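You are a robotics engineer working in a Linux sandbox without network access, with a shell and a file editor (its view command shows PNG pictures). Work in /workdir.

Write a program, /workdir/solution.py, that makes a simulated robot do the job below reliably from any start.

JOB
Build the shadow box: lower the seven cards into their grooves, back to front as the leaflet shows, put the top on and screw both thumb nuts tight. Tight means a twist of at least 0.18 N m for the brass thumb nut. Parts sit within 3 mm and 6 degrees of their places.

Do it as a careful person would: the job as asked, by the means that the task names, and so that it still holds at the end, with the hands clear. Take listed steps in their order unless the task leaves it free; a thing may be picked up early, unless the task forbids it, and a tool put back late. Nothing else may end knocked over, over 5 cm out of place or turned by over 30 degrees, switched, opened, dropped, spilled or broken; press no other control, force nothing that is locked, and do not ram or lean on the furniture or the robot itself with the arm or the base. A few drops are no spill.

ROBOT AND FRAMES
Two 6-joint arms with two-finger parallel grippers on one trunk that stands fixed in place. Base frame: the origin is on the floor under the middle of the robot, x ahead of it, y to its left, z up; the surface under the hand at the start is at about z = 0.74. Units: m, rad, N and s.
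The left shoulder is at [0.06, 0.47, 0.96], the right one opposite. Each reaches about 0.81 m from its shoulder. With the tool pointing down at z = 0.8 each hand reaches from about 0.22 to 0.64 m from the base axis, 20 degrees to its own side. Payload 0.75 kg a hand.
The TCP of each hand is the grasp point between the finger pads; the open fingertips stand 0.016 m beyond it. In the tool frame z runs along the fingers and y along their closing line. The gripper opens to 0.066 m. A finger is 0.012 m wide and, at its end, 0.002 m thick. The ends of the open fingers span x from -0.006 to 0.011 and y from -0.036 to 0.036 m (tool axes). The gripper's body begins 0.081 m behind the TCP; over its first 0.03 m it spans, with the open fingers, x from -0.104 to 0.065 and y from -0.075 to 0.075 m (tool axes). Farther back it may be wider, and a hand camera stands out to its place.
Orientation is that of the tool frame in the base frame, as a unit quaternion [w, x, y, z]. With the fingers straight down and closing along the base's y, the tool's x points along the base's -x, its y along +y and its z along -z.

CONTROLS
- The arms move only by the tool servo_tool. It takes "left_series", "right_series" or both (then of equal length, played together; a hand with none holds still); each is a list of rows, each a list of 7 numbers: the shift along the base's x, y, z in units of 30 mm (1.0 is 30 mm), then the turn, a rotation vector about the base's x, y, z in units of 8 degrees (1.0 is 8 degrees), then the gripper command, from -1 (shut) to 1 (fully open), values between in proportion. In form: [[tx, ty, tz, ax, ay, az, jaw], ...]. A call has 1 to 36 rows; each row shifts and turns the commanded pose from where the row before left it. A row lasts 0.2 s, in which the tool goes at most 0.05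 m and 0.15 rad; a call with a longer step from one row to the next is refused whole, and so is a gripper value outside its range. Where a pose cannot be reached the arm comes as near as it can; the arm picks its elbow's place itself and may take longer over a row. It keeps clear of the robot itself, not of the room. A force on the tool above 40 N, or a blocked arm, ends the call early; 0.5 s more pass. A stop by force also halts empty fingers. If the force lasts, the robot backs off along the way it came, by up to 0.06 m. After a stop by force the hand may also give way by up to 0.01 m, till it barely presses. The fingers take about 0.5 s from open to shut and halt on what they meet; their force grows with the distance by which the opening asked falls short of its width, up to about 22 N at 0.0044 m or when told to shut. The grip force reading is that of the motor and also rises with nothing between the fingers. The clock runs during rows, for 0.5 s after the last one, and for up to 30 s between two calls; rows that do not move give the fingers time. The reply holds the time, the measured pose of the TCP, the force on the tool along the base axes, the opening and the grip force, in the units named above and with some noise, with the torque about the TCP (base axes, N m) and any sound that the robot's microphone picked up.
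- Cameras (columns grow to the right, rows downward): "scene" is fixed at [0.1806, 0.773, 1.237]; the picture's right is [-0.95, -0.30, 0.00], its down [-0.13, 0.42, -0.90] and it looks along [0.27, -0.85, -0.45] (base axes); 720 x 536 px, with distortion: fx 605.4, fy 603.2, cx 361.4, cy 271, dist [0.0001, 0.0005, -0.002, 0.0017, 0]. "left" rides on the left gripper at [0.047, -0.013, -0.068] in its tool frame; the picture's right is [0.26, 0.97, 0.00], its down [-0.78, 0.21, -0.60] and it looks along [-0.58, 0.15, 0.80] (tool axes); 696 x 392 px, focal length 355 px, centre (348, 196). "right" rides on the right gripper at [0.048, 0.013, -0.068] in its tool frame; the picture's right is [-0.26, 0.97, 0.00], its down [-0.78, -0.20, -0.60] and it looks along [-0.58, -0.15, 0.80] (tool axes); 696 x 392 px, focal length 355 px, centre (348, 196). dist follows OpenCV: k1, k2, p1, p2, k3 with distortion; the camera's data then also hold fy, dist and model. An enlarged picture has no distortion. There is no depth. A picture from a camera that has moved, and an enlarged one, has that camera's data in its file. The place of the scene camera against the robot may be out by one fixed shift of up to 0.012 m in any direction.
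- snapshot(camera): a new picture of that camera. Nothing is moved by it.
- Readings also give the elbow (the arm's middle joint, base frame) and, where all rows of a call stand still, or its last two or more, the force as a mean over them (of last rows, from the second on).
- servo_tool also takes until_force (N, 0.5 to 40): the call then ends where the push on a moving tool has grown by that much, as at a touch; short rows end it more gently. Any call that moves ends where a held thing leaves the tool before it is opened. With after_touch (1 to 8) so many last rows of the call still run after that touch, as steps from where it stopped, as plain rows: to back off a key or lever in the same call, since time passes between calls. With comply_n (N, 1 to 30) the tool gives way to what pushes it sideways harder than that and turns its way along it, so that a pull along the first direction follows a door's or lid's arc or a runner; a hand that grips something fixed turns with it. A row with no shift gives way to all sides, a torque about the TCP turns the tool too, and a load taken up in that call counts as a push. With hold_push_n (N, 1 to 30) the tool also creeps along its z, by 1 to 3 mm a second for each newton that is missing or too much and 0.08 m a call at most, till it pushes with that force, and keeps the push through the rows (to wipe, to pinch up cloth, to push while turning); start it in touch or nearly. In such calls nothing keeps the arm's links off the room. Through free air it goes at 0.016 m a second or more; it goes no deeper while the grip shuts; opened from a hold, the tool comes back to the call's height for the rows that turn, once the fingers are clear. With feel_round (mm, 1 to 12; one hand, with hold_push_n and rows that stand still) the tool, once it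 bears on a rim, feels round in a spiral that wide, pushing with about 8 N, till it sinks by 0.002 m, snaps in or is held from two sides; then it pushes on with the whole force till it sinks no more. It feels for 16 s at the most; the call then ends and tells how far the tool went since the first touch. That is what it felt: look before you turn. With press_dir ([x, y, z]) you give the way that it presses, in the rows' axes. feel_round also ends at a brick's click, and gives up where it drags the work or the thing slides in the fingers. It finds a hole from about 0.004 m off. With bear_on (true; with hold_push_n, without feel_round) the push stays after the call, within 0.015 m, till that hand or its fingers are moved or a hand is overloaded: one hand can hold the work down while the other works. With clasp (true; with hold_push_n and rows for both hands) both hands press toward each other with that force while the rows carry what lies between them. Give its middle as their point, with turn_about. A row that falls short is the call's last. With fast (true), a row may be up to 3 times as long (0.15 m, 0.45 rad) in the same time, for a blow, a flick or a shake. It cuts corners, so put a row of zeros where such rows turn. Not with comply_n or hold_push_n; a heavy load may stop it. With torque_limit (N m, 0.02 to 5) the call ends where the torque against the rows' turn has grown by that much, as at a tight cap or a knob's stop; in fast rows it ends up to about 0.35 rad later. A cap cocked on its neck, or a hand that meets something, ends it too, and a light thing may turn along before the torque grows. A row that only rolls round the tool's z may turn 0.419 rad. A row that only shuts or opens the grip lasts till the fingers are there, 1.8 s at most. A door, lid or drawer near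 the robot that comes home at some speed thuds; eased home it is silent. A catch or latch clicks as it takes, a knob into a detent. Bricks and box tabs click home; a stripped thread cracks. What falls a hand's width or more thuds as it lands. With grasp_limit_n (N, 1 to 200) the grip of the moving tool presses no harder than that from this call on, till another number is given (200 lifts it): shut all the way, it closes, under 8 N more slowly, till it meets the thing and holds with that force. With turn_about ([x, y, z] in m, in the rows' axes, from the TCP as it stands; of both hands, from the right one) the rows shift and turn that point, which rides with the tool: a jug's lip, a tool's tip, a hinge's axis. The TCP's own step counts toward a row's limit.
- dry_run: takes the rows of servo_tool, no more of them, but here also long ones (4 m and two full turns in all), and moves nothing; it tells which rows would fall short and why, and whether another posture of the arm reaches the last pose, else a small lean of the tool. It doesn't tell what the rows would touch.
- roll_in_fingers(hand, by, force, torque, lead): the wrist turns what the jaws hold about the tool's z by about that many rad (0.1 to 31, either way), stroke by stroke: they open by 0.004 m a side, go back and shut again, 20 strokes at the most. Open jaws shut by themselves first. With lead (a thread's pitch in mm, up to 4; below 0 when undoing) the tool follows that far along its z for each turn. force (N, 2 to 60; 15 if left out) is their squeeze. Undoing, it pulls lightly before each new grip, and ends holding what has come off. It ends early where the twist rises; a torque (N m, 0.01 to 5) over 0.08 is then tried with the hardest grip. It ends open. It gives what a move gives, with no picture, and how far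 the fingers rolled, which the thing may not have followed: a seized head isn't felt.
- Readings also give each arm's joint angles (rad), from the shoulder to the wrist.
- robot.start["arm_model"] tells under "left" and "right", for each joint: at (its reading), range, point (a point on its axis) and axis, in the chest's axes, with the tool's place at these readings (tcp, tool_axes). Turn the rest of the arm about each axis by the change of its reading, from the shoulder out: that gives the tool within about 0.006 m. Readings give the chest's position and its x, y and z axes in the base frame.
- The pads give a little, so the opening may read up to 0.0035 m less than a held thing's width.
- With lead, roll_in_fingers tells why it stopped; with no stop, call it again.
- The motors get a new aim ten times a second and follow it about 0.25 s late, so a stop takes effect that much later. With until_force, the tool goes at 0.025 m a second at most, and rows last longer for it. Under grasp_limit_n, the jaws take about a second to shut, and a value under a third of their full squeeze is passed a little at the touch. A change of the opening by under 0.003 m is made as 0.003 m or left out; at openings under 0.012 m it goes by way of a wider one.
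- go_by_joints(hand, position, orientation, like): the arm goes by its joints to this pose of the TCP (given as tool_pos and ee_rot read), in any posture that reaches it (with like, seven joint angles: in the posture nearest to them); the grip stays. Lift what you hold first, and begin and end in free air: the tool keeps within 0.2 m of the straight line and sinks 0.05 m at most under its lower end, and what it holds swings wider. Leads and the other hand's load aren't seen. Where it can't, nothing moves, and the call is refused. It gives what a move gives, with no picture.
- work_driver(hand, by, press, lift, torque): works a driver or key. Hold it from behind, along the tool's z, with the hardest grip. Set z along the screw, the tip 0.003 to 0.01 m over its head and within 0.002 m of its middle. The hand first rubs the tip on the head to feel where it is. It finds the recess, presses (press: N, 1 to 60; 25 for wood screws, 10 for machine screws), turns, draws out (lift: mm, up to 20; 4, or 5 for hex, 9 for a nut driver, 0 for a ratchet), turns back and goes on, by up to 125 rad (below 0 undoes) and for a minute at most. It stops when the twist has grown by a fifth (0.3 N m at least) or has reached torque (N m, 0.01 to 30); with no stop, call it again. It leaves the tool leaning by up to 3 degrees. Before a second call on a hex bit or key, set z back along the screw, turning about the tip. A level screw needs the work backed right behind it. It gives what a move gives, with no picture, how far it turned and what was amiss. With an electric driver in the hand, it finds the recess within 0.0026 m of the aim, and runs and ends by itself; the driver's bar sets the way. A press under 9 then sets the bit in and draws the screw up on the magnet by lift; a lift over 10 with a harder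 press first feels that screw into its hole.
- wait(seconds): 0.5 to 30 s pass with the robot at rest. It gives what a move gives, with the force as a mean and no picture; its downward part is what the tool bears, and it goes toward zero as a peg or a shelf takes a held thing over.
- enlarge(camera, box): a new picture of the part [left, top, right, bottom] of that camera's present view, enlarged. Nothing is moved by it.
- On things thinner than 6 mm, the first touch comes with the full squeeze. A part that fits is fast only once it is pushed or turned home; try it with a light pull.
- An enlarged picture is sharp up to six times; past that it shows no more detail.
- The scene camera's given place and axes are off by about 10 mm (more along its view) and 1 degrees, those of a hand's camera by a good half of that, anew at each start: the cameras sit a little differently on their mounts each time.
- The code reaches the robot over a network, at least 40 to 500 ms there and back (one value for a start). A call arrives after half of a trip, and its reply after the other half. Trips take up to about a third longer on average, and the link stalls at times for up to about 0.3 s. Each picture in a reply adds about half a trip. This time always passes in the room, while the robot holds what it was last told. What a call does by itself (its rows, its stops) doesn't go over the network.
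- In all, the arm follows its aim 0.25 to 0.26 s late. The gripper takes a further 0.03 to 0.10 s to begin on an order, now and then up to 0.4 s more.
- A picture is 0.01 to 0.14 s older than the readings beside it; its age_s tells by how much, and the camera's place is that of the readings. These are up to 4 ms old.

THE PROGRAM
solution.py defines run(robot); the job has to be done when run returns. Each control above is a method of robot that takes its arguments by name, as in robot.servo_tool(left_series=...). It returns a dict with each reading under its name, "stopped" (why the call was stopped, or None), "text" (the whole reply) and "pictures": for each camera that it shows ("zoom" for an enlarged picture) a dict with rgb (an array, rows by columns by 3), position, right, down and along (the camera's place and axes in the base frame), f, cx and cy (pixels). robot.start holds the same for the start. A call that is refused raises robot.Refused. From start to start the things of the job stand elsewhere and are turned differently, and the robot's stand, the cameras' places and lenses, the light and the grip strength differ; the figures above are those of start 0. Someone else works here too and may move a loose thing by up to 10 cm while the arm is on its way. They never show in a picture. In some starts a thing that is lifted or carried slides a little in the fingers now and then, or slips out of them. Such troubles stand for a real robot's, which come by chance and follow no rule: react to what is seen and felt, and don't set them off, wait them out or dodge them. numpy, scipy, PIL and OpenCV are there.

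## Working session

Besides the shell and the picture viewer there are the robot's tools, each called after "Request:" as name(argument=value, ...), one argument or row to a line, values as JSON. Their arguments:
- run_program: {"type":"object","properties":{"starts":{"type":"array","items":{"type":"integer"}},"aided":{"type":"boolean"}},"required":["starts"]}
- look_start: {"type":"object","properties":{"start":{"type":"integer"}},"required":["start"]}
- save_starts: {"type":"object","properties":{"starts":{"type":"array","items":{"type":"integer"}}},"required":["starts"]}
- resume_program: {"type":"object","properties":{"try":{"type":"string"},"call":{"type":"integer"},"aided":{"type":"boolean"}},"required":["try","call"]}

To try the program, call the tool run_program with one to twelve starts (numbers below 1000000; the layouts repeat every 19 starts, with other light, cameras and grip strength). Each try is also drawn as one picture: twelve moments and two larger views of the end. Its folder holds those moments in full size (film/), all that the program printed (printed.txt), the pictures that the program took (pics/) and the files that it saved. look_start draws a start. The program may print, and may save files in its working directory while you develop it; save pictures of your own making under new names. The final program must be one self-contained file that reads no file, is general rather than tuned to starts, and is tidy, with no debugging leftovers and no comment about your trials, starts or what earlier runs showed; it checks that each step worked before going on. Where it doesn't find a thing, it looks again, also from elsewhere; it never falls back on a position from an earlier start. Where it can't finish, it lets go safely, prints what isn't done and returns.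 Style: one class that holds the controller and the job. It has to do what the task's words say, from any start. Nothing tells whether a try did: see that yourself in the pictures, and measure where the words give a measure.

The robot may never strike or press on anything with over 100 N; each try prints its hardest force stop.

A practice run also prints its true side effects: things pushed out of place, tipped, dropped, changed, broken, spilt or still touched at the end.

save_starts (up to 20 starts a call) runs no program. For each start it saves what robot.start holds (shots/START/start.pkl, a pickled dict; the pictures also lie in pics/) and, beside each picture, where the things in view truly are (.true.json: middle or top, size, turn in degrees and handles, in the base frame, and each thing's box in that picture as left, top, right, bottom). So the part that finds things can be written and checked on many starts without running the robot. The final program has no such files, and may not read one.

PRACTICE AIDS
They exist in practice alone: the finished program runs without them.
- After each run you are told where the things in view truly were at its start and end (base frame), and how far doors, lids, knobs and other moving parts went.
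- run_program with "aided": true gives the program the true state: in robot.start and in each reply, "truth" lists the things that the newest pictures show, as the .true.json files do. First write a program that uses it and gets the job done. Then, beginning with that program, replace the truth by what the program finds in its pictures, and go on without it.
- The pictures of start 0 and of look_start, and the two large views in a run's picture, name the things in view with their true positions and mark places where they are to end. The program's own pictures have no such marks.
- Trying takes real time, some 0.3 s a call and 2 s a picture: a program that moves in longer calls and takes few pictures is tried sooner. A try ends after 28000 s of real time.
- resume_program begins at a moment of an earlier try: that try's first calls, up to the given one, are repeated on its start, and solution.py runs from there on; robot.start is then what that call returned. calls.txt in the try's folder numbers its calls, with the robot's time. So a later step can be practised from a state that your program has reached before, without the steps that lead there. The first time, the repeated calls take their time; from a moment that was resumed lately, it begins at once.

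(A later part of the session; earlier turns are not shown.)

```bash
cd /workdir && cat src/g_frame.py src/h_cards.py src/i_top.py; cat dev/harness.py dev/devrun.py dev/devtest.py dev/tools.py dev/final.py
```

```text
    # The frame

    @staticmethod
    def pinch(hand, point, yaw, lean):
        """The tool pose that closes along the x axis of that yaw on the point, leaning toward its own side."""
        axes = rotmat([0, 0, yaw]) @ tool_pose((0, 0, 0), SIDE[hand] * 90 * DEG, (-SIDE[hand] * lean, 0))[:3, :3]
        return pose(point - axes @ FINGERTIP, axes)

    def least_lean(self, hand, points, yaw):
        for lean in np.arange(24, 47, 2) * DEG:
            if all(self.stretch(hand, self.pinch(hand, point, yaw, lean)) < REACH for point in points):
                break
        return lean

    def join(self, solids):
        """Make a part that is in its place a part of the frame's model."""
        self.solids += solids
        self.shape = model(self.solids)

    def watch(self, hand):
        """Bring the hand to where it sees the frame and what is held over it."""
        goal = self.reachable(hand, self.viewpoint(hand, apply(self.frame, [0, 0, 0.118]), -SIDE[hand] * 58 * DEG, 28 * DEG, 0.28))
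        distance, angle = self.miss(hand, goal)
        if distance > 0.025 or angle > 0.07:
            self.travel(hand, goal)

    def see_with_frame(self, hand, blockers=()):
        """A picture by the other hand, in which the frame is measured anew."""
        self.watch(OTHER[hand])
        pic = self.look(OTHER[hand], apply(self.frame, [0, 0, 0.128]), 1.2)
        back = inv(self.camera(pic))
        fingers = finger_model(self.state[hand + "_opening"], whole=True)
        pic["clear"] = pic["clear"] & ~silhouette(pic, fingers, back @ self.tool(hand), 3)
        T, quality = self.sight_frame(pic, [(shape, back @ place) for shape, place in blockers])
        self.note("frame", quality, None if T is None else untwist(inv(self.frame) @ inv(back) @ T) * [1e3, 1e3, 1e3, 57, 57, 57])
        if quality < 0.4:
            raise Trouble("the frame is not in sight")
        self.frame = inv(back) @ T
        return pic

    def stud_stretch(self, place):
        """How far the arms must stretch to stand upright over the studs of a frame at that place."""
        return max(self.stretch(hand, tool_pose(apply(place, [0, side * STUD_Y, 0.12]), 0)) for hand, side in SIDE.items())

    def working_place(self):
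        """The nearest free place on the tray at which both hands reach their studs from straight above."""
        x, y, _ = self.frame[:3, 3]
        ends = np.array([self.places[colour][1, 3] for colour in CARDS if colour in self.places]) - y
        room = [min([0.03, *(np.abs(ends[side * ends > 0]) - 0.16)]) for side in (-1, 1)]
        places = [level([to_x, to_y, self.floor], 0) for to_x in np.arange(min(self.rim + 0.062, x), x + MM, 0.004)
                  for to_y in y + np.linspace(-room[0], room[1], 13)]
        return min(places, key=lambda place: 20 * max(self.stud_stretch(place) - 0.562, 0) + norm((place - self.frame)[:2, 3]))

    def carry_frame(self, hand, grip, width, goal):
        """Take the frame with that grip, given in its own axes, and set it down at the goal."""
        self.watch(OTHER[hand])
        for _ in range(3):
            above = shift(z=0.065) @ self.frame @ grip
            self.travel(hand, self.reachable(hand, above))
            self.see_with_frame(hand)
            if norm((self.frame @ grip - above)[:2, 3]) < 0.008:
                break
        self.grasp(hand, self.frame @ grip, 0.04, width)
        del self.taken[hand]
        start, end = self.tool(hand), goal @ grip
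        self.move(hand, self.reachable(hand, shift(z=0.01) @ start), pace=0.008)
        self.move(hand, self.reachable(hand, shift(z=0.01) @ end), pace=0.015)
        self.settle(hand, self.reachable(hand, shift(z=0.006) @ end), 4 * MM, 2)
        self.move(hand, self.reachable(hand, shift(z=-0.002) @ end), pace=0.006, pressing=True)
        self.frame = self.tool(hand) @ inv(grip)
        self.release(hand, 0.04)
        self.see_with_frame(hand)
        if norm((self.frame - goal)[:2, 3]) > 0.025:
            raise Trouble("the frame has not come along")

    def draw_frame_near(self):
        """Carry the empty frame by a side wall to the working place."""
        if self.stud_stretch(self.frame) > 0.575:
            hand = "left" if self.frame[1, 3] > 0 else "right"
            axes = tool_pose((0, 0, 0), 0, (0, -28 * DEG))[:3, :3]
            grip = pose([0, SIDE[hand] * 64.3 * MM, WALL_TOP - 0.016] - axes @ FINGERTIP, axes)
            self.carry_frame(hand, grip, 19.5 * MM, self.working_place())

    def put_box_back(self):
        """Carry the finished box by its knob to where the frame stood."""
        if norm((self.frame - self.home)[:2, 3]) > 0.03:
            hand = "left" if self.home[1, 3] > 0 else "right"
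            held, _ = self.round_grip(hand, KNOB + [0, 0, WALL_TOP], self.frame, [self.home])
            self.carry_frame(hand, inv(held), 21.4 * MM, self.home)
    # The cards

    def take_card(self, hand, colour):
        """Pinch the card in its holder. Returns its pose in the tool's frame."""
        card = self.places[colour]
        top, yaw = apply(card, [0, 0, CARD_HEIGHT]), yaw_of(card)
        over_frame = apply(self.frame, [GROOVES[colour], 0, STUD_TOP + CARD_HEIGHT + 0.03])
        lean = self.least_lean(hand, [top + [0, 0, 0.02], over_frame], yaw)
        self.travel(hand, self.pinch(hand, top + [0, 0, 0.06], yaw, lean))
        self.move(hand, self.reachable(hand, self.pinch(hand, top + [0, 0, 0.04], yaw, lean)))
        guesses = [level(card[:3, 3], yaw + turn) for turn in np.arange(-12, 13, 3) * DEG]
        seen, quality = self.fit_standing(painted(self.look(hand), colour), CARD, guesses, 0.015, [0.01, 0.01, 0.001, 0.003, 0.02, 0.05])
        self.note(colour, quality, None if seen is None else ((apply(seen, [0, 0, CARD_HEIGHT]) - top) / MM, rotvec(seen[:3, :3]) / DEG))
        if quality < 0.1:
            raise Trouble("it is not where it was seen")
        card = level(card[:3, 3], yaw_of(seen)) @ shift(-apply(inv(seen), top)[0])
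        self.grasp(hand, self.pinch(hand, apply(card, [0, 0, CARD_HEIGHT - 0.008]), yaw_of(card), lean), 0.024, 2.4 * MM)
        return inv(self.tool(hand)) @ card

    def square_card(self, hand, held, square):
        """Turn the card back square in the fingers by rocking it over its low corner, beside its holder."""
        beside = shift(-0.025) @ self.taken[hand]
        corner = min(CORNERS, key=lambda point: apply(beside @ held, point)[2])
        touch = pose(apply(beside @ (square - held), corner)) @ beside
        self.travel(hand, shift(z=0.05) @ touch, 0.24)
        self.settle(hand, shift(z=0.03) @ touch, 4 * MM)
        self.move(hand, shift(z=-0.008) @ touch, shift(z=-0.008) @ beside, pace=0.008, pressing=True)

    def measure_card(self, hand, colour, held):
        """Find the frame and the held card in the other hand's picture. Returns the card's pose in the tool's frame."""
        pic = self.see_with_frame(hand, [(CARD, self.tool(hand) @ held)])
        back = inv(self.camera(pic))
        tool, blockers = back @ self.tool(hand), [(FRAME, back @ self.frame)]
        slips = [shift(y=y) @ pivot(np.array([0, 0, CARD_HEIGHT]), [roll * DEG, 0, 0])
                 for y in np.linspace(-0.02, 0.02, 5) for roll in range(-28, 29, 4)]
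        T, quality = fit_held(painted(pic, colour), CARD, tool @ held, slips, 0.05 * pic["f"], [0.01] * 3 + [0.1] * 3, blockers)
        self.note(colour, quality, None if T is None else untwist(shift(-GROOVES[colour]) @ inv(back @ self.frame) @ T) * [1e3, 1e3, 1e3, 57, 57, 57],
                  "moved", None if T is None else untwist(inv(tool @ held) @ T) * [1e3, 1e3, 1e3, 57, 57, 57])
        if quality < 0.5:
            raise Trouble("it is not in the fingers")
        # The picture is least sure of the distance, which the pinch tells as well.
        tip = apply(tool, FINGERTIP)
        return inv(tool) @ pose(tip * 0.5 * apply(inv(T), tip)[0] / (tip @ T[:3, 0])) @ T

    def card_is_home(self, hand, colour):
        """Whether the other hand sees the card's colour end just where its top edge belongs."""
        seat = shift(GROOVES[colour], 0, GROOVE_FOOT)
        pic = painted(self.see_with_frame(hand, [(CARD, self.frame @ seat)]), colour)
        points = [[(0, y, CARD_HEIGHT + over * MM) for y in np.linspace(-0.04, 0.04, 17)] for over in (-5, -3, 5, 7, 9, 11)]
        share = sample(pic["paint"], project(pic, apply(inv(self.camera(pic)) @ self.frame @ seat, points)))
        self.note("seat", colour, share.mean(1))
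        if share[:2].mean() - share[2:].mean() < 0.3:
            return False
        self.join([with_edges(card_solid(GROOVES[colour] / MM, GROOVE_FOOT / MM), 0)])
        return True

    def insert_card(self, colour):
        if self.again and self.card_is_home("right", colour):
            return
        if self.again or colour not in self.places:
            self.find(colour)
        hand = self.nearer_hand(self.places[colour][:3, 3])
        self.watch(OTHER[hand])
        held = square = self.take_card(hand, colour)

        def holding_at(height, aside=(0, 0)):
            return self.frame @ shift(GROOVES[colour] + aside[0], aside[1], height) @ inv(held)

        self.carry(hand, holding_at(STUD_TOP + 0.015))
        for aside in SEARCH:
            held = self.measure_card(hand, colour, held)
            if self.is_awkward(hand, holding_at(STUD_TOP + 0.008)):
                self.square_card(hand, held, square)
                held = square
                self.carry(hand, holding_at(STUD_TOP + 0.015))
                continue
            self.settle(hand, holding_at(STUD_TOP + 0.008), 3 * MM)
            self.line_up(hand, holding_at(WALL_TOP + 0.005, aside), apply(held, CORNERS), [1.2 * MM, 2 * MM])
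            self.move(hand, holding_at(WALL_TOP - 0.017, aside), pace=0.008, pressing=True)
            held = self.measure_card(hand, colour, held)
            off = apply(shift(-GROOVES[colour]) @ inv(self.frame) @ self.tool(hand) @ held, CORNERS) - CORNERS
            self.note("corners", off.ravel() / MM)
            if (np.abs(off) < [3.8 * MM, 6 * MM, WALL_TOP - 0.01]).all():
                break
            self.rise(hand, 0.04, pace=0.012)
        else:
            raise Trouble("it does not enter its groove")
        self.move(hand, holding_at(GROOVE_FOOT + 0.012), pace=0.012, pressing=True)
        self.release(hand, 0.014)
        if not self.card_is_home(hand, colour):
            raise Trouble("it has not gone down its groove")
    # The top

    def strain(self, hand, T):
        """How awkward it is for the arm to have its tool at T."""
        yaw, *lean = tool_angles(T)
        return (max(self.stretch(hand, T) - 0.56, 0) / 0.02) ** 4 + ((SIDE[hand] * yaw / DEG - 20) / 80) ** 4 + (norm(lean) / DEG / 30) ** 2

    def round_grip(self, hand, point, place, goals, leans=(0, 10, 20, 30)):
        """The grip on a round part that suits its place and one of its goals best. Returns the part's pose in the tool's frame, and that goal."""
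        choices = []
        for lean in leans:
            for yaw in range(0, 360, 15):
                axes = rotmat([0, 0, yaw * DEG]) @ tool_pose((0, 0, 0), 0, (0, -lean * DEG))[:3, :3]
                grip = pose(point - axes @ FINGERTIP, axes)
                choices += [(self.strain(hand, place @ grip) + self.strain(hand, goal @ grip), inv(grip), goal) for goal in goals]
        return min(choices, key=lambda choice: choice[0])[1:]

    def measure_top(self, hand, held):
        """Find the frame and the held top in the other hand's picture. Returns the top's pose in the tool's frame."""
        pic = self.see_with_frame(hand, [(TOP, self.tool(hand) @ held)])
        tool = inv(self.camera(pic)) @ self.tool(hand)
        slips = [pivot(KNOB, np.array([x, y, z]) @ held[:3, :3] * DEG) for x in (-6, 0, 6) for y in range(-24, 25, 6) for z in (-6, 0, 6)]
        T, quality = fit_held(pic, TOP, tool @ held, slips, 0.04 * pic["f"], [0.01] * 3 + [0.1] * 3)
        if quality < 0.5:
            raise Trouble("it is not in the fingers")
        self.note("top", quality, untwist(inv(self.frame) @ self.camera(pic) @ T) * [1e3, 1e3, 1e3, 57, 57, 57],
                  "moved", untwist(inv(tool @ held) @ T) * [1e3, 1e3, 1e3, 57, 57, 57])
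        return inv(tool) @ T

    def top_is_on(self, hand):
        """Whether the other hand sees the top lie flat on the frame."""
        seat = shift(z=WALL_TOP)
        pic = self.see_with_frame(hand, [(TOP, self.frame @ seat)])
        frame = inv(self.camera(pic)) @ self.frame
        T, quality, _ = fit(pic, TOP, [frame @ seat], 0.03 * pic["f"], [0.01] * 3 + [0.1] * 3)
        self.note("top on", quality, None if T is None else apply(inv(frame @ seat) @ T - np.eye(4), STUDS).ravel() / MM)
        if quality < 0.62:
            return False
        off = apply(inv(frame @ seat) @ T, STUDS) - STUDS
        if np.abs(off).max() > 3 * MM:
            return False
        self.join(top_solids(*np.clip(off.mean(0)[:2] / MM, -0.8, 0.8), WALL_TOP / MM))
        return True

    def put_top_on(self):
        if self.again and self.top_is_on("right"):
            return
        top = self.find("top")
        hand = self.nearer_hand(top[:3, 3])
        self.watch(OTHER[hand])
        ends = [self.frame @ level([0, 0, STUD_TOP], turn) for turn in (0, np.pi)]
        held, end = self.round_grip(hand, KNOB, top, ends)
        turn = inv(ends[0]) @ end
        self.travel(hand, shift(z=0.05) @ top @ inv(held))
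        pic = self.look(hand)
        back = inv(self.camera(pic))
        T, quality, _ = fit(pic, TOP, [back @ top], 0.06 * pic["f"], [0.005] * 3 + [0.03] * 3, slide=True)
        self.note("top", quality, None if T is None else untwist(inv(back @ top) @ T) * [1e3, 1e3, 1e3, 57, 57, 57])
        if quality < 0.45:
            raise Trouble("it is not where it was seen")
        top = inv(back) @ T
        self.grasp(hand, top @ inv(held), 0.05, 21.4 * MM)
        held = inv(self.tool(hand)) @ top

        def holding_at(height, aside=(0, 0)):
            return self.frame @ shift(*aside, height) @ turn @ inv(held)

        self.carry(hand, holding_at(STUD_TOP + 0.027))
        for aside in SEARCH:
            held = self.measure_top(hand, held)
            self.move(hand, holding_at(STUD_TOP + 0.008), pace=0.012)
            held = self.measure_top(hand, held)
            self.line_up(hand, holding_at(STUD_TOP + 0.004, aside), apply(held, STUDS), 1 * MM)
            self.move(hand, holding_at(STUD_TOP - 0.012, aside), pace=0.006, pressing=True)
            held = self.measure_top(hand, held)
            if (apply(inv(self.frame) @ self.tool(hand) @ held, STUDS)[:, 2] < STUD_TOP - 0.005).all():
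                break
            self.rise(hand, 0.02, pace=0.012)
        else:
            raise Trouble("it does not go onto the studs")
        self.move(hand, holding_at(WALL_TOP), pace=0.008, pressing=True)
        self.release(hand, 0.04)
        if not self.top_is_on(hand):
            raise Trouble("it does not lie on the frame")
import sys,pickle,time,traceback,numpy as np
sys.path.insert(0,'/workdir/dev')
import job
from job import *
np.set_printoptions(precision=2,suppress=True,linewidth=200)
class Dev(ShadowBox):
    def __init__(s,robot):
        s.ncall=0; s.pics=[]; s.out=open('log.txt','w'); s.t0=time.time(); s.tag=''; s.moves=[]
        super().__init__(robot)
    def say(s,*a):
        print('%3d %5.1f'%(s.ncall,s.state['time_s']),*a,file=s.out,flush=True)
    def note(s,*a): s.say(*[round(float(x),3) if isinstance(x,(float,np.floating)) else x for x in a])
    def call(s,name,**k):
        r=super().call(name,**k); s.ncall+=1
        if name not in('servo_tool','snapshot','enlarge','wait') or r['stopped']:
            s.say('  ',name,'STOP' if r['stopped'] else '',r['stopped'],[l for l in r['text'].split('\n') if not l.startswith(('left_','right_','chest','time_s','truth','left joints','right joints'))])
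        return r
    def move(s,hand,*goals,**k):
        q0=s.angles(hand); r=super().move(hand,*goals,**k); T=s.tool(hand); g=goals[-1]
        q1=s.angles(hand); qg=inverse(s.arms[hand],g,q1+s.offsets[hand])-s.offsets[hand]
        s.moves.append((hand,q0,qg,q1))
        s.say('  mv',hand,np.round(g[:3,3]*1e3),np.round(tool_angles(g)/DEG),'err',np.round((T[:3,3]-g[:3,3])*1e3,1),'%.1fdeg'%(s.miss(hand,g)[1]/DEG),'st %.3f'%s.stretch(hand,g),'F',s.state[hand+'_contact_force'],'op',s.state[hand+'_opening'])
        return r
    def look(s,hand,*a,**k):
        p=super().look(hand,*a,**k)
        s.pics.append({**{k:p[k] for k in ('f','cx','cy','hand','angles','opening','turned')},'png':cv2.imencode('.png',p['rgb'])[1],'tag':s.tag,'frame':s.frame,'nsol':len(s.solids),'call':s.ncall,'truth':s.state.get('truth'),'both':{h:(s.angles(h),s.state[h+'_opening']) for h in SIDE}})
        return p
    def dump(s,name='log.pkl'):
        d={k:v for k,v in s.__dict__.items() if k not in('robot','out')}
        if name!='log.pkl': d['pics']=[]
        d['start']=s.__dict__.get('start') or s.robot.start
        pickle.dump(d,open(name,'wb')); s.say('DUMP',name)
def restore(f):
    d=pickle.load(open(f,'rb')); s=Dev.__new__(Dev); s.__dict__.update(d); s.out=sys.stdout
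    s.robot=type('R',(),{'start':d['start']})
    for p in s.pics: p['rgb']=cv2.imdecode(p['png'],1)
    return s

def resume(robot,f):
    s=restore(f); s.robot=robot; s.state=robot.start; s.out=open('log.txt','w'); s.pics=[]
    return s
import sys; sys.path.insert(0,'/workdir/dev')
from harness import *
def run(robot):
    s=Dev(robot)
    try:
        s.build()
    finally: s.dump()
import sys,os; sys.path.insert(0,'/workdir/dev')
from harness import *
class Stop(Exception): pass
class D(Dev):
    bad={}
    def line_up(s,hand,goal,points,within):
        k=len(s.solids)-len(frame_solids())
        if k in (0,2,3,5) and k not in s.bad:
            s.bad[k]=1; goal=shift(y={0:.009,2:.009,3:-.009,5:.012}[k])@goal; s.say('INDUCED')
            super().line_up(hand,goal,points,within)
            s.move(hand,shift(z=-0.024)@goal,pace=0.008,pressing=True)
            s.skip=True
            return
        return super().line_up(hand,goal,points,within)
    def move(s,hand,*g,**k):
        if getattr(s,'skip',False): s.skip=False; return
        return super().move(hand,*g,**k)
    def is_awkward(s,hand,T):
        return abs(norm(tool_angles(T)[1:])-norm(tool_angles(s.taken[hand])[1:]))>7*DEG or super().is_awkward(hand,T)
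    def put_top_on(s): raise Stop()
def run(robot):
    s=(D if int(os.getcwd().split('start')[-1]) in (112,115) else Dev)(robot)
    try: s.build()
    except Stop: pass
    finally: s.dump()
import sys; sys.path.insert(0,'/workdir/dev')
from harness import *
import glob
from PIL import Image
def draw(pic,items,k=1,step=3):
    im=cv2.resize(pic['rgb'],None,fx=k,fy=k,interpolation=cv2.INTER_CUBIC)
    p={**pic,'clear':np.ones(pic['rgb'].shape[:2],bool),'tone':pic['rgb']}
    for (m,T),col in zip(items,[(0,255,0),(255,0,255),(0,255,255),(255,0,0)]*4):
        if T is None: continue
        _,px,_=edge_points(p,m,T,step/k)
        for u in (px+0.5)*k-0.5: im[int(round(u[1])),int(round(u[0]))]=col
    return im
def save(ims,cols=2,out='/workdir/pics/a.png',scale=1):
    h=max(i.shape[0] for i in ims); w=max(i.shape[1] for i in ims)
    W=np.zeros((h*((len(ims)+cols-1)//cols),w*min(cols,len(ims)),3),np.uint8)
    for k,i in enumerate(ims):
        if i.ndim==2: i=np.repeat(i[...,None],3,2)
        W[h*(k//cols):h*(k//cols)+i.shape[0],w*(k%cols):w*(k%cols)+i.shape[1]]=i
    if scale!=1: W=cv2.resize(W,None,fx=scale,fy=scale,interpolation=cv2.INTER_AREA)
    Image.fromarray(W).save(out)
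def truth(s,name):
    for T in [p['truth'] for p in s.pics[::-1]]+[s.start.get('truth')]:
        f=[t for t in T or [] if name in t['name']]
        if f: return f
    return []
def sil(pic,m,T):
    mask=np.zeros(pic['rgb'].shape[:2],np.uint8)
    for V in m['hulls']:
        C=apply(T,V)
        cv2.fillConvexPoly(mask,cv2.convexHull(np.int32(project(pic,C)*8)),1,shift=3)
    return mask
import ast,re,subprocess
subprocess.run(['python3','/workdir/dev/build.py'])
src=open('/workdir/dev/job.py').read(); drop=set()
for n in ast.walk(ast.parse(src)):
    if (isinstance(n,ast.Expr) and isinstance(n.value,ast.Call) and getattr(n.value.func,'attr','')=='note') or (isinstance(n,ast.Assign) and getattr(n.targets[0],'attr','')=='tag') or (isinstance(n,ast.FunctionDef) and n.name=='note'):
        drop|=set(range(n.lineno-1,n.end_lineno))
src='\n'.join(l for i,l in enumerate(src.split('\n')) if i not in drop)
src=re.sub(r'\n{3,}(    (?:def |# |@))',r'\n\n\1',src); src=re.sub(r'\n{4,}','\n\n\n',src)
compile(src,'s','exec'); assert 'note(' not in src and '.tag' not in src
open('/workdir/solution.py','w').write(src); print(len(src.split('\n')),'lines')
```

```bash
cd /workdir && awk '$1>=208 && $1<=345' runs/038_start118/log.txt | cut -c1-220
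```

```text
208 341.1 frame 0.765 [-0.    0.04 -0.32 -0.06 -0.01  0.01]
208 341.1 top on 0.85 [ 0.14 -0.37  0.84  0.27 -0.37  0.74]
208 341.1 STEP putting the left nut on
209 344.8   mv right [ 448. -321.  973.] [5. 7. 6.] err [ 0.2  1.7 -1.7] 0.7deg st 0.476 F [-4.0, -1.3, -3.9] op 0.0659
210 344.8 find nut 0.889 [ 563.93 -321.5   743.96   -0.      0.     -0.  ]
211 347.9   mv left [333. 153. 953.] [-65. -26.  -7.] err [ 1.  -0.7 10.8] 1.7deg st 0.379 F [6.0, -4.2, 1.8] op 0.0655
212 351.8   mv right [ 538. -314.  804.] [-15.  -8. -29.] err [-2.6 -1.5 -1.3] 0.9deg st 0.422 F [1.8, 1.5, -1.0] op 0.0659
213 351.8 nut 0.826 [-0.4   0.39 -0.65  0.17 -0.22  0.  ] [ 5.41  2.93 65.94] in frame [ 130.35 -328.96   -0.86]
214 353.5   mv right [ 559. -320.  785.] [-15.  -8. -29.] err [-2.6 -2.  -2.4] 0.5deg st 0.439 F [-1.1, -1.3, -1.1] op 0.042
215 354.7   mv right [ 559. -320.  785.] [-15.  -8. -29.] err [1.  0.5 0.5] 0.2deg st 0.439 F [2.4, 0.8, -0.9] op 0.042
216 356.1   mv right [ 559. -320.  765.] [-15.  -8. -29.] err [-0.3  0.2  2.4] 0.4deg st 0.440 F [3.6, 2.7, -0.5] op 0.042
217 357.3   mv right [ 559. -320.  765.] [-15.  -8. -29.] err [-2.6 -1.3 -1.8] 0.6deg st 0.440 F [-7.2, -3.8, 0.3] op 0.042
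218 358.5   mv right [ 559. -320.  765.] [-15.  -8. -29.] err [1.7 1.8 0.9] 0.6deg st 0.440 F [-2.9, -0.4, 0.3] op 0.042
219 359.7   mv right [ 559. -320.  765.] [-15.  -8. -29.] err [ 0.9 -0.6  1. ] 0.3deg st 0.440 F [-3.1, -2.1, 1.3] op 0.042
220 360.9   mv right [ 559. -320.  765.] [-15.  -8. -29.] err [0.8 0.3 0.7] 0.1deg st 0.440 F [2.6, 1.2, 1.0] op 0.042
221 362.0 grip 0.025 33.4
222 363.6   mv right [ 560. -319.  790.] [-15.  -7. -29.] err [-0.9 -1.3 -4.3] 0.5deg st 0.440 F [3.5, 1.2, -0.9] op 0.0248
223 365.8   mv right [ 559. -320.  911.] [-15.  -8. -29.] err [ 1.8  1.4 -2.1] 0.5deg st 0.458 F [0.6, 0.2, -1.8] op 0.0248
224 369.6   mv right [419.  71. 911.] [ 31.  16. -26.] err [ 0.1 -3.2 -5.7] 0.9deg st 0.573 F [-5.6, -10.0, -3.8] op 0.0248
225 369.6 frame 0.665 [-0.35 -0.51  1.07  0.01  0.38  0.11]
226 371.2   mv right [420.  71. 896.] [ 31.  16. -25.] err [ 1.5  0.5 -1.8] 0.1deg st 0.570 F [-2.7, -6.0, -3.2] op 0.0248
227 371.2 nut 0.887 [ 0.54  1.73  0.59  0.32 -0.25 -0.  ] [ 7.26  0.07 20.59] in frame [  0.71  69.08 128.83]
227 371.2 box 0.638 [-2.55 -0.09  0.58  0.1  -0.02  0.19]
228 372.6   mv right [418.  69. 887.] [ 32.  16. -25.] err [ 0.9  1.5 -0.1] 0.2deg st 0.567 F [5.7, 9.6, -0.4] op 0.0248
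228 372.6 off [0.86 1.61]
229 373.9   mv right [418.  69. 887.] [ 32.  16. -25.] err [-0.6  0.1 -3.2] 0.2deg st 0.567 F [3.6, 6.5, -1.7] op 0.0248
229 373.9 off [0.68 0.12]
230 375.6   mv right [418.  69. 870.] [ 32.  16. -25.] err [0.5 0.4 9.7] 0.8deg st 0.564 F [7.0, 14.9, 3.5] op 0.0248
231 375.6 nut 0.891 [-0.03  0.07  0.02  0.19 -0.04  0.  ] [ 7.29  0.14 20.56] in frame [  0.72  67.63 113.45]
231 375.6 box 0.575 [-1.5   1.7   0.03  0.41  0.37 -0.64]
231 375.6 hole [  0.74  -0.25 112.96] 0.909
232 377.3   mv right [418.  69. 895.] [ 32.  16. -26.] err [ 0.1 -1.7  5.2] 0.2deg st 0.566 F [2.9, 4.3, -0.7] op 0.0248
233 378.6   mv right [418.  69. 897.] [ 31.  16. -25.] err [-0.2 -0.4 -0.9] 0.3deg st 0.569 F [-3.0, -5.6, -2.9] op 0.0248
234 378.6 nut 0.844 [ 0.05 -0.03 -0.   -0.07 -0.06 -0.  ] [ 7.24  0.12 20.59] in frame [ -0.14  66.47 129.07]
234 378.6 box 0.622 [-1.45 -0.57  0.9  -0.07 -0.07 -0.29]
235 380.1   mv right [417.  69. 888.] [ 31.  15. -25.] err [-0.  -0.9 -1.1] 0.3deg st 0.567 F [2.5, 1.7, -0.8] op 0.0248
235 380.1 off [0.   0.92]
236 381.3   mv right [417.  69. 888.] [ 31.  15. -25.] err [-0.6  0.3  0.3] 0.3deg st 0.567 F [-4.0, -9.0, -2.6] op 0.0248
236 381.3 off [0.54 0.38]
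237 382.9   mv right [416.  69. 872.] [ 31.  15. -25.] err [0.4 1.4 8.3] 0.7deg st 0.565 F [-5.6, -10.6, -0.8] op 0.0248
238 382.9 nut 0.897 [-0.04  0.04  0.    0.2  -0.   -0.  ] [ 7.28  0.15 20.56] in frame [  0.44  68.63 112.07]
238 382.9 box 0.613 [ 0.69  0.01 -0.56 -0.07  0.33 -0.22]
238 382.9 hole [ -1.17   1.48 112.71] 0.902
239 384.6   mv right [417.  71. 895.] [ 31.  16. -26.] err [1.  2.1 0.2] 0.3deg st 0.568 F [8.2, 12.5, 1.5] op 0.0248
240 385.8   mv right [418.  69. 897.] [ 30.  15. -25.] err [-0.2 -0.7 -0.7] 0.4deg st 0.571 F [-3.0, -4.0, -1.6] op 0.0248
241 385.8 nut 0.795 [ 0.07 -0.06 -0.03 -0.11 -0.03 -0.  ] [ 7.23  0.12 20.62] in frame [ -0.13  66.24 129.28]
241 385.8 box 0.612 [-2.31 -0.65  1.66 -0.07 -0.09 -0.09]
242 387.3   mv right [416.  68. 889.] [ 30.  15. -25.] err [ 0.3  0.5 -0.8] 0.3deg st 0.567 F [3.6, 8.5, -0.1] op 0.0248
242 387.3 off [0.38 0.51]
243 389.0   mv right [416.  68. 873.] [ 30.  15. -25.] err [-0.1  0.4  7.4] 0.5deg st 0.564 F [1.1, 1.6, 1.4] op 0.0248
244 389.0 nut 0.903 [-0.06  0.06  0.02  0.12  0.01 -0.  ] [ 7.28  0.16 20.57] in frame [ -0.1   66.32 111.15]
244 389.0 box 0.532 [ 1.11 -0.56  1.17 -0.13 -0.12 -0.33]
244 389.0 hole [ -1.37  -0.38 110.14] 0.57
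246 391.9   mv right [415.  68. 930.] [ 30.  16. -25.] err [1.2 1.2 3.8] 0.4deg st 0.574 F [2.9, 8.0, 0.5] op 0.0398
247 391.9 frame 0.709 [ 3.57  1.71 -3.59 -0.16 -0.44 -0.8 ]
247 391.9 nut on 0.197 [-0.69 -2.94  4.39 -0.05  0.09 -0.  ]
247 391.9 TROUBLE putting the left nut on it does not sit on its stud
247 391.9 STEP putting the left nut on
250 395.4   mv left [ 333.  153. 1013.] [-65. -27.  -7.] err [-0.4 -0.5 -0.9] 0.4deg st 0.408 F [-2.8, 3.7, -4.0] op 0.0655
253 398.9   mv right [415.  68. 984.] [ 30.  15. -26.] err [0.9 3.1 1. ] 0.4deg st 0.590 F [-7.4, -13.2, -5.7] op 0.0598
254 400.3   mv left [331. 154. 954.] [-65. -26.  -7.] err [ 0.4 -0.2  0.9] 0.5deg st 0.378 F [3.2, -2.4, 1.3] op 0.0655
255 400.3 frame 0.693 [-0.23  0.26 -0.5   0.05  0.02 -0.01]
256 400.3 frame 0.692 [ 0.08 -0.1  -0.08 -0.05 -0.02 -0.03]
256 400.3 nut on 0.228 [-0.86 -2.69  3.92  0.02 -0.16  0.  ]
257 404.8   mv right [ 450. -322.  971.] [5. 7. 6.] err [ 0.3  0.1 11.2] 1.0deg st 0.476 F [-3.3, -1.0, -2.5] op 0.0658
258 404.8 find nut 0.794 [ 483.37 -304.09  744.02   -0.     -0.      0.  ]
259 406.7   mv right [ 369. -304.  971.] [5. 7. 6.] err [ 1.9 -0.9  1.2] 0.1deg st 0.415 F [8.7, 2.3, 1.6] op 0.0658
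260 406.7 find nut 0.883 [ 483.83 -304.33  743.94   -0.      0.      0.  ]
261 410.9   mv right [ 458. -297.  804.] [-15.  -8. -29.] err [-3.8 -1.4  1.5] 0.7deg st 0.361 F [2.7, 0.4, 0.8] op 0.0658
262 410.9 nut 0.804 [-0.13  0.35 -0.42  0.11 -0.15  0.  ] [ 5.22  2.9  68.91] in frame [  65.35 -308.9    -0.56]
263 412.7   mv right [ 479. -303.  785.] [-15.  -8. -29.] err [-3.6 -1.8 -5.3] 1.0deg st 0.376 F [-4.2, -3.5, -0.6] op 0.0419
264 414.0   mv right [ 479. -303.  785.] [-15.  -8. -29.] err [2.4 0.1 1. ] 0.6deg st 0.376 F [3.2, 2.2, -3.3] op 0.0419
265 415.3   mv right [ 479. -303.  785.] [-15.  -8. -29.] err [-0.2  0.9  0.2] 0.2deg st 0.376 F [4.4, 2.6, -2.0] op 0.0419
266 416.7   mv right [ 479. -303.  765.] [-15.  -8. -29.] err [-1.1 -0.7  0.7] 0.2deg st 0.377 F [-1.1, -1.0, 0.0] op 0.0419
267 417.7 grip 0.023 32.8
268 419.4   mv right [ 478. -304.  790.] [-15.  -8. -29.] err [ 0.4 -0.2 -1.7] 0.4deg st 0.375 F [2.3, 2.0, -2.3] op 0.0231
269 421.4   mv right [ 478. -304.  912.] [-15.  -8. -29.] err [1.9 2.1 0.4] 0.3deg st 0.396 F [-2.5, -1.5, -2.7] op 0.0231
270 425.1   mv right [419.  69. 912.] [ 29.  14. -26.] err [ -0.7  -4.  -10.4] 0.9deg st 0.576 F [-6.9, -12.3, -3.9] op 0.0231
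271 425.1 frame 0.694 [-0.2  -0.09  0.12  0.    0.04  0.03]
272 426.6   mv right [419.  69. 896.] [ 29.  14. -26.] err [1.2 1.1 2.5] 0.4deg st 0.572 F [3.6, 7.9, 2.0] op 0.0231
273 426.6 nut 0.932 [ 1.41 -1.44  0.57 -0.62 -0.73  0.  ] [ 4.01  0.09 22.16] in frame [  3.25  68.28 133.08]
273 426.6 box 0.667 [ 0.06  0.84 -0.9   0.15 -0.28  0.22]
274 428.3   mv right [417.  70. 885.] [ 29.  15. -25.] err [-0.3  0.9  0.8] 0.5deg st 0.570 F [-8.1, -13.8, -2.9] op 0.0231
274 428.3 off [0.28 0.81]
275 429.5   mv right [417.  70. 885.] [ 29.  15. -25.] err [ 1.9  0.3 -4.9] 0.3deg st 0.570 F [10.7, 17.1, 1.8] op 0.0231
275 429.5 off [1.97 0.3 ]
276 430.7   mv right [417.  70. 885.] [ 29.  15. -25.] err [-1.5 -0.7 -0.5] 0.4deg st 0.570 F [-1.9, -2.4, -3.4] op 0.0231
276 430.7 off [1.62 0.77]
277 431.9   mv right [417.  70. 885.] [ 29.  15. -25.] err [0.2 0.5 0.1] 0.2deg st 0.570 F [3.6, 7.2, -2.3] op 0.0231
277 431.9 off [0.21 0.52]
278 433.5   mv right [417.  70. 868.] [ 29.  15. -25.] err [ 1.9  1.  10.5] 1.2deg st 0.568 F [6.6, 12.1, 5.9] op 0.0231
279 433.5 nut 0.804 [-0.42  0.14  0.12  0.6   1.64  0.  ] [ 4.34  0.12 21.84] in frame [  1.85  68.12 114.46]
279 433.5 box 0.594 [ 0.51 -0.16  0.26 -0.22 -0.05 -0.16]
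279 433.5 hole [  1.24   0.85 114.46] 0.892
280 435.3   mv right [419.  71. 894.] [ 29.  15. -26.] err [-0.1 -0.1  2.4] 0.3deg st 0.570 F [2.1, 4.0, -0.1] op 0.0231
281 436.5   mv right [417.  70. 894.] [ 29.  15. -27.] err [1.1 0.7 2. ] 0.2deg st 0.568 F [1.6, 2.2, 0.7] op 0.0231
282 436.5 nut 0.927 [ 0.06 -0.05 -0.04 -0.08  0.19 -0.  ] [ 4.3   0.09 21.91] in frame [  1.2   67.82 131.96]
282 436.5 box 0.663 [-0.17 -0.13  0.01  0.07 -0.05  0.01]
283 438.4   mv right [417.  69. 884.] [ 29.  15. -27.] err [-1.5 -1.1 -3.4] 0.6deg st 0.565 F [0.6, 0.0, -1.3] op 0.0231
283 438.4 off [1.53 1.39]
284 439.6   mv right [417.  69. 884.] [ 29.  15. -27.] err [0.8 1.6 3.4] 0.5deg st 0.565 F [1.5, 2.8, 0.3] op 0.0231
284 439.6 off [0.79 1.76]
285 440.9   mv right [417.  69. 884.] [ 29.  15. -27.] err [-0.6 -0.7 -4. ] 0.4deg st 0.565 F [3.2, 6.1, -1.0] op 0.0231
285 440.9 off [0.64 0.81]
286 442.2   mv right [417.  69. 884.] [ 29.  15. -27.] err [0.  1.1 1.1] 0.3deg st 0.565 F [2.6, 7.6, -0.7] op 0.0231
286 442.2 off [0.08 1.14]
287 443.5   mv right [417.  69. 884.] [ 29.  15. -27.] err [-0.5 -1.2 -0.2] 0.5deg st 0.565 F [-4.3, -9.8, -3.3] op 0.0231
287 443.5 off [0.57 1.37]
288 444.7   mv right [417.  69. 884.] [ 29.  15. -27.] err [ 0.1  0.3 -2. ] 0.4deg st 0.565 F [1.0, 2.1, -1.6] op 0.0231
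288 444.7 off [0.1  0.41]
289 446.4   mv right [417.  69. 868.] [ 29.  15. -27.] err [ 1.3  0.5 10.9] 1.0deg st 0.563 F [1.1, 2.5, 2.7] op 0.0231
290 446.4 nut 0.811 [-0.17  0.07  0.08  0.07  0.05  0.  ] [ 4.42  0.12 21.75] in frame [  1.41  67.69 114.79]
290 446.4 box 0.61 [-0.11  0.04 -0.13 -0.07  0.19 -0.03]
290 446.4 hole [  1.11   0.51 115.01] 1.089
291 448.0   mv right [418.  70. 894.] [ 29.  16. -28.] err [0.2 1.6 1. ] 0.3deg st 0.565 F [1.6, 4.0, -1.3] op 0.0231
292 449.2   mv right [417.  70. 894.] [ 29.  15. -27.] err [ 0.3 -1.   1.3] 0.2deg st 0.568 F [6.4, 11.2, -0.3] op 0.0231
293 449.2 nut 0.936 [ 0.27 -0.14 -0.14 -0.02 -0.07  0.  ] [ 4.24  0.05 22.02] in frame [  0.59  66.01 131.13]
293 449.2 box 0.64 [-0.15 -0.39 -0.04 -0.06 -0.13 -0.07]
294 450.7   mv right [416.  68. 884.] [ 29.  15. -27.] err [-0.4 -1.3 -1.6] 0.1deg st 0.564 F [7.6, 13.6, 0.4] op 0.0231
294 450.7 off [0.41 1.27]
295 451.9   mv right [416.  68. 884.] [ 29.  15. -27.] err [-1.2 -1.5  0.1] 0.4deg st 0.564 F [-4.5, -9.9, -2.1] op 0.0231
295 451.9 off [1.21 1.69]
296 453.2   mv right [416.  68. 884.] [ 29.  15. -27.] err [0.1 1.6 4. ] 0.4deg st 0.564 F [-7.7, -13.3, -3.1] op 0.0231
296 453.2 off [0.11 1.71]
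297 454.8   mv right [416.  68. 884.] [ 29.  15. -27.] err [ 0.7  0.3 -1.2] 0.4deg st 0.564 F [1.1, 2.5, -0.9] op 0.0231
297 454.8 off [0.71 0.38]
298 456.4   mv right [416.  68. 868.] [ 29.  15. -27.] err [ 2.6  1.4 11. ] 1.0deg st 0.562 F [-4.2, -6.7, 3.8] op 0.0231
299 456.4 nut 0.799 [-0.78  0.36  0.38  0.39  0.67 -0.  ] [ 4.77  0.19 21.26] in frame [  2.03  67.11 115.24]
299 456.4 box 0.594 [ 0.36  0.22  0.37 -0.04  0.16 -0.03]
299 456.4 hole [  1.32  -0.19 114.92] 0.629
300 458.1   mv right [419.  70. 894.] [ 29.  16. -28.] err [ 0.9  0.1 -4.7] 0.5deg st 0.566 F [7.5, 15.5, 0.8] op 0.0231
301 459.4   mv right [418.  70. 894.] [ 29.  15. -28.] err [ 0.7 -0.5  3.1] 0.3deg st 0.567 F [7.0, 12.1, -0.2] op 0.0231
302 459.4 nut 0.913 [ 0.74 -0.31 -0.39 -0.07 -0.19  0.  ] [ 4.29  0.08 22.01] in frame [  1.52  66.84 132.76]
302 459.4 box 0.653 [-0.46  0.3   0.06  0.25 -0.17  0.2 ]
303 461.0   mv right [416.  71. 885.] [ 29.  15. -28.] err [-0.7 -1.7  2.8] 0.3deg st 0.565 F [-5.8, -12.8, -2.5] op 0.0231
303 461.0 off [0.69 1.79]
304 462.2   mv right [416.  71. 885.] [ 29.  15. -28.] err [ 0.2  0.8 -2.5] 0.1deg st 0.565 F [-2.1, -4.0, -2.3] op 0.0231
304 462.2 off [0.18 0.8 ]
305 463.5   mv right [416.  71. 885.] [ 29.  15. -28.] err [ 0.8  0.4 -2.7] 0.1deg st 0.565 F [7.4, 13.6, -0.8] op 0.0231
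305 463.5 off [0.87 0.4 ]
306 464.7   mv right [416.  71. 885.] [ 29.  15. -28.] err [-0.7 -1.   2.5] 0.1deg st 0.565 F [2.2, 2.5, -0.6] op 0.0231
306 464.7 off [0.73 0.99]
307 466.1   mv right [416.  71. 885.] [ 29.  15. -28.] err [-0.5  0.6  1.7] 0.2deg st 0.565 F [-7.1, -12.5, -2.3] op 0.0231
307 466.1 off [0.53 0.66]
308 467.7   mv right [416.  71. 868.] [ 29.  15. -28.] err [ 1.2  1.8 10.4] 1.1deg st 0.562 F [2.0, 4.9, 6.6] op 0.0231
309 467.7 nut 0.846 [ 0.12 -0.08 -0.06 -0.07  0.05 -0.  ] [ 4.2   0.04 22.13] in frame [  1.65  70.47 114.17]
309 467.7 box 0.637 [-0.16  0.18 -0.26 -0.12  0.14 -0.36]
309 467.7 hole [  1.09   3.06 114.58] 1.199
310 469.5   mv right [417.  73. 894.] [ 29.  16. -28.] err [ 0.5  0.8 -3.4] 0.3deg st 0.565 F [0.1, -0.2, -1.7] op 0.0231
311 470.8   mv right [416.  70. 894.] [ 29.  15. -27.] err [-0.6  0.6 -1.2] 0.3deg st 0.566 F [-4.9, -7.2, -2.3] op 0.0231
312 470.8 nut 0.946 [-0.1   0.04  0.05  0.01  0.07 -0.  ] [ 4.26  0.05 22.04] in frame [ -0.8   67.51 128.82]
312 470.8 box 0.581 [-1.6  -0.06  1.02  0.13  0.06 -0.07]
313 472.2   mv right [416.  70. 886.] [ 29.  15. -27.] err [1.5 1.2 2.1] 0.5deg st 0.564 F [7.4, 13.7, 0.4] op 0.0231
313 472.2 off [1.63 1.34]
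314 473.4   mv right [416.  70. 886.] [ 29.  15. -27.] err [-1.  -1.1 -2.6] 0.4deg st 0.564 F [5.3, 8.9, -0.8] op 0.023
314 473.4 off [1.02 1.19]
315 474.6   mv right [416.  70. 886.] [ 29.  15. -27.] err [ 0.1 -1.2  0.8] 0.3deg st 0.564 F [-4.9, -10.6, -4.0] op 0.023
315 474.6 off [0.02 1.34]
316 475.9   mv right [416.  70. 886.] [ 29.  15. -27.] err [0.5 0.4 0.7] 0.3deg st 0.564 F [2.6, 5.4, -1.4] op 0.023
316 475.9 off [0.56 0.46]
317 477.5   mv right [416.  70. 869.] [ 29.  15. -27.] err [ 0.4  0.5 10. ] 0.7deg st 0.562 F [-7.2, -15.2, -1.7] op 0.023
318 477.5 nut 0.792 [-0.12  0.07  0.06  0.08  0.04 -0.  ] [ 4.35  0.09 21.91] in frame [  1.59  67.71 113.87]
318 477.5 box 0.567 [ 0.54  0.08 -0.56 -0.01 -0.04 -0.07]
318 477.5 hole [  1.04   0.63 114.44] 0.712
319 479.2   mv right [417.  70. 894.] [ 29.  16. -28.] err [-0.1  2.4  2.7] 0.7deg st 0.564 F [5.8, 12.1, 1.3] op 0.023
320 480.4   mv right [416.  70. 895.] [ 29.  15. -28.] err [ 0.6 -2.3  2.7] 0.4deg st 0.566 F [-7.1, -14.0, -2.8] op 0.023
321 480.4 nut 0.945 [ 0.2  -0.07 -0.1   0.02 -0.05 -0.  ] [ 4.22  0.07 22.11] in frame [  0.89  64.66 132.57]
321 480.4 box 0.608 [-1.21 -1.03  0.84 -0.13  0.06  0.08]
322 482.1   mv right [413.  69. 886.] [ 29.  15. -28.] err [-0.  -0.8  1.3] 0.2deg st 0.563 F [-6.4, -13.7, -2.7] op 0.023
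322 482.1 off [0.  0.8]
323 483.3   mv right [413.  69. 886.] [ 29.  15. -28.] err [-0.9  0.9 -0.4] 0.5deg st 0.563 F [-2.5, -7.3, 0.1] op 0.023
323 483.3 off [0.9  0.99]
324 484.5   mv right [413.  69. 886.] [ 29.  15. -28.] err [ 0.1 -1.2 -5.3] 0.7deg st 0.563 F [2.6, 4.0, -1.3] op 0.023
324 484.5 off [0.06 1.45]
325 485.7   mv right [413.  69. 886.] [ 29.  15. -28.] err [ 0.   1.7 -0.6] 0.4deg st 0.563 F [8.4, 13.9, 0.6] op 0.023
325 485.7 off [0.03 1.83]
326 487.0   mv right [413.  69. 886.] [ 29.  15. -28.] err [-1.1 -0.5 -3.2] 0.3deg st 0.563 F [1.9, 4.8, -2.0] op 0.023
326 487.0 off [1.22 0.57]
327 488.2   mv right [413.  69. 886.] [ 29.  15. -28.] err [ 0.7 -0.6  3.4] 0.2deg st 0.563 F [4.0, 6.5, -0.9] op 0.023
327 488.2 off [0.78 0.64]
328 490.1   mv right [413.  69. 869.] [ 29.  15. -28.] err [1.3 1.2 9.8] 1.1deg st 0.560 F [-1.0, -3.1, 1.6] op 0.023
329 490.1 nut 0.823 [-0.17  0.07  0.07  0.09  0.11 -0.  ] [ 4.34  0.09 21.96] in frame [  0.11  68.36 113.72]
329 490.1 box 0.545 [ 0.15  0.62 -0.29 -0.01 -0.02 -0.13]
329 490.1 hole [ -0.15   0.73 114.02] 0.946
330 491.8   mv right [414.  70. 894.] [ 29.  16. -28.] err [0.5 1.2 1.6] 0.2deg st 0.562 F [4.4, 7.1, -0.5] op 0.023
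331 493.1   mv right [415.  70. 895.] [ 29.  15. -28.] err [-1.7 -1.1 -1.4] 0.3deg st 0.566 F [-1.4, -3.6, -2.5] op 0.023
332 493.1 nut 0.954 [ 0.11 -0.06 -0.05 -0.05 -0.   -0.  ] [ 4.26  0.06 22.06] in frame [ -1.57  65.88 128.53]
332 493.1 box 0.606 [ 1.09  0.12 -0.5  -0.11  0.02 -0.07]
333 494.6   mv right [417.  69. 885.] [ 29.  15. -28.] err [ 0.2 -0.   1.9] 0.3deg st 0.564 F [-6.8, -10.4, -2.8] op 0.023
333 494.6 off [0.24 0.04]
334 496.4   mv right [417.  69. 869.] [ 29.  15. -28.] err [-0.2  0.7  1.3] 0.4deg st 0.562 F [-2.6, -3.4, -0.4] op 0.023
335 496.4 nut 0.647 [-0.41  0.21  0.21  0.04  0.12 -0.  ] [ 4.53  0.16 21.64] in frame [  0.79  66.3  105.3 ]
335 496.4 box 0.481 [ 2.37 -2.38  3.02  0.24  0.2   0.  ]
335 496.4 hole [ -1.94   2.1  101.99] 0.46
337 499.6   mv right [417.  69. 920.] [ 29.  15. -28.] err [ 1.4  2.  -0. ] 0.3deg st 0.570 F [7.6, 15.3, 0.9] op 0.04
338 499.6 frame 0.688 [-1.8   1.82 -2.9  -0.12 -0.03  0.03]
338 499.6 nut on 0.833 [ 0.28 -0.02  0.17  0.16 -0.4   0.  ]
338 499.6 STEP putting the right nut on
339 503.5   mv right [ 370. -304.  971.] [5. 7. 6.] err [ 1.9  1.9 16. ] 1.4deg st 0.415 F [4.5, 1.5, 2.1] op 0.0659
340 503.5 find nut 0 None
341 507.3   mv left [386. 326. 970.] [-5. -7.  6.] err [-2.6 -0.8 -1.9] 1.1deg st 0.421 F [-3.4, 0.8, -3.6] op 0.0655
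342 507.3 find nut 0 None
343 508.7   mv right [ 387. -315.  971.] [5. 7. 6.] err [-3.3 -0.3 -2.5] 0.5deg st 0.425 F [-2.2, -0.9, -3.7] op 0.0659
344 508.7 find nut 0 None
345 511.1   mv left [386. 166. 970.] [-5. -7.  6.] err [ 1.2  1.3 -4.5] 0.9deg st 0.491 F [-5.9, 4.4, -3.6] op 0.0655
```

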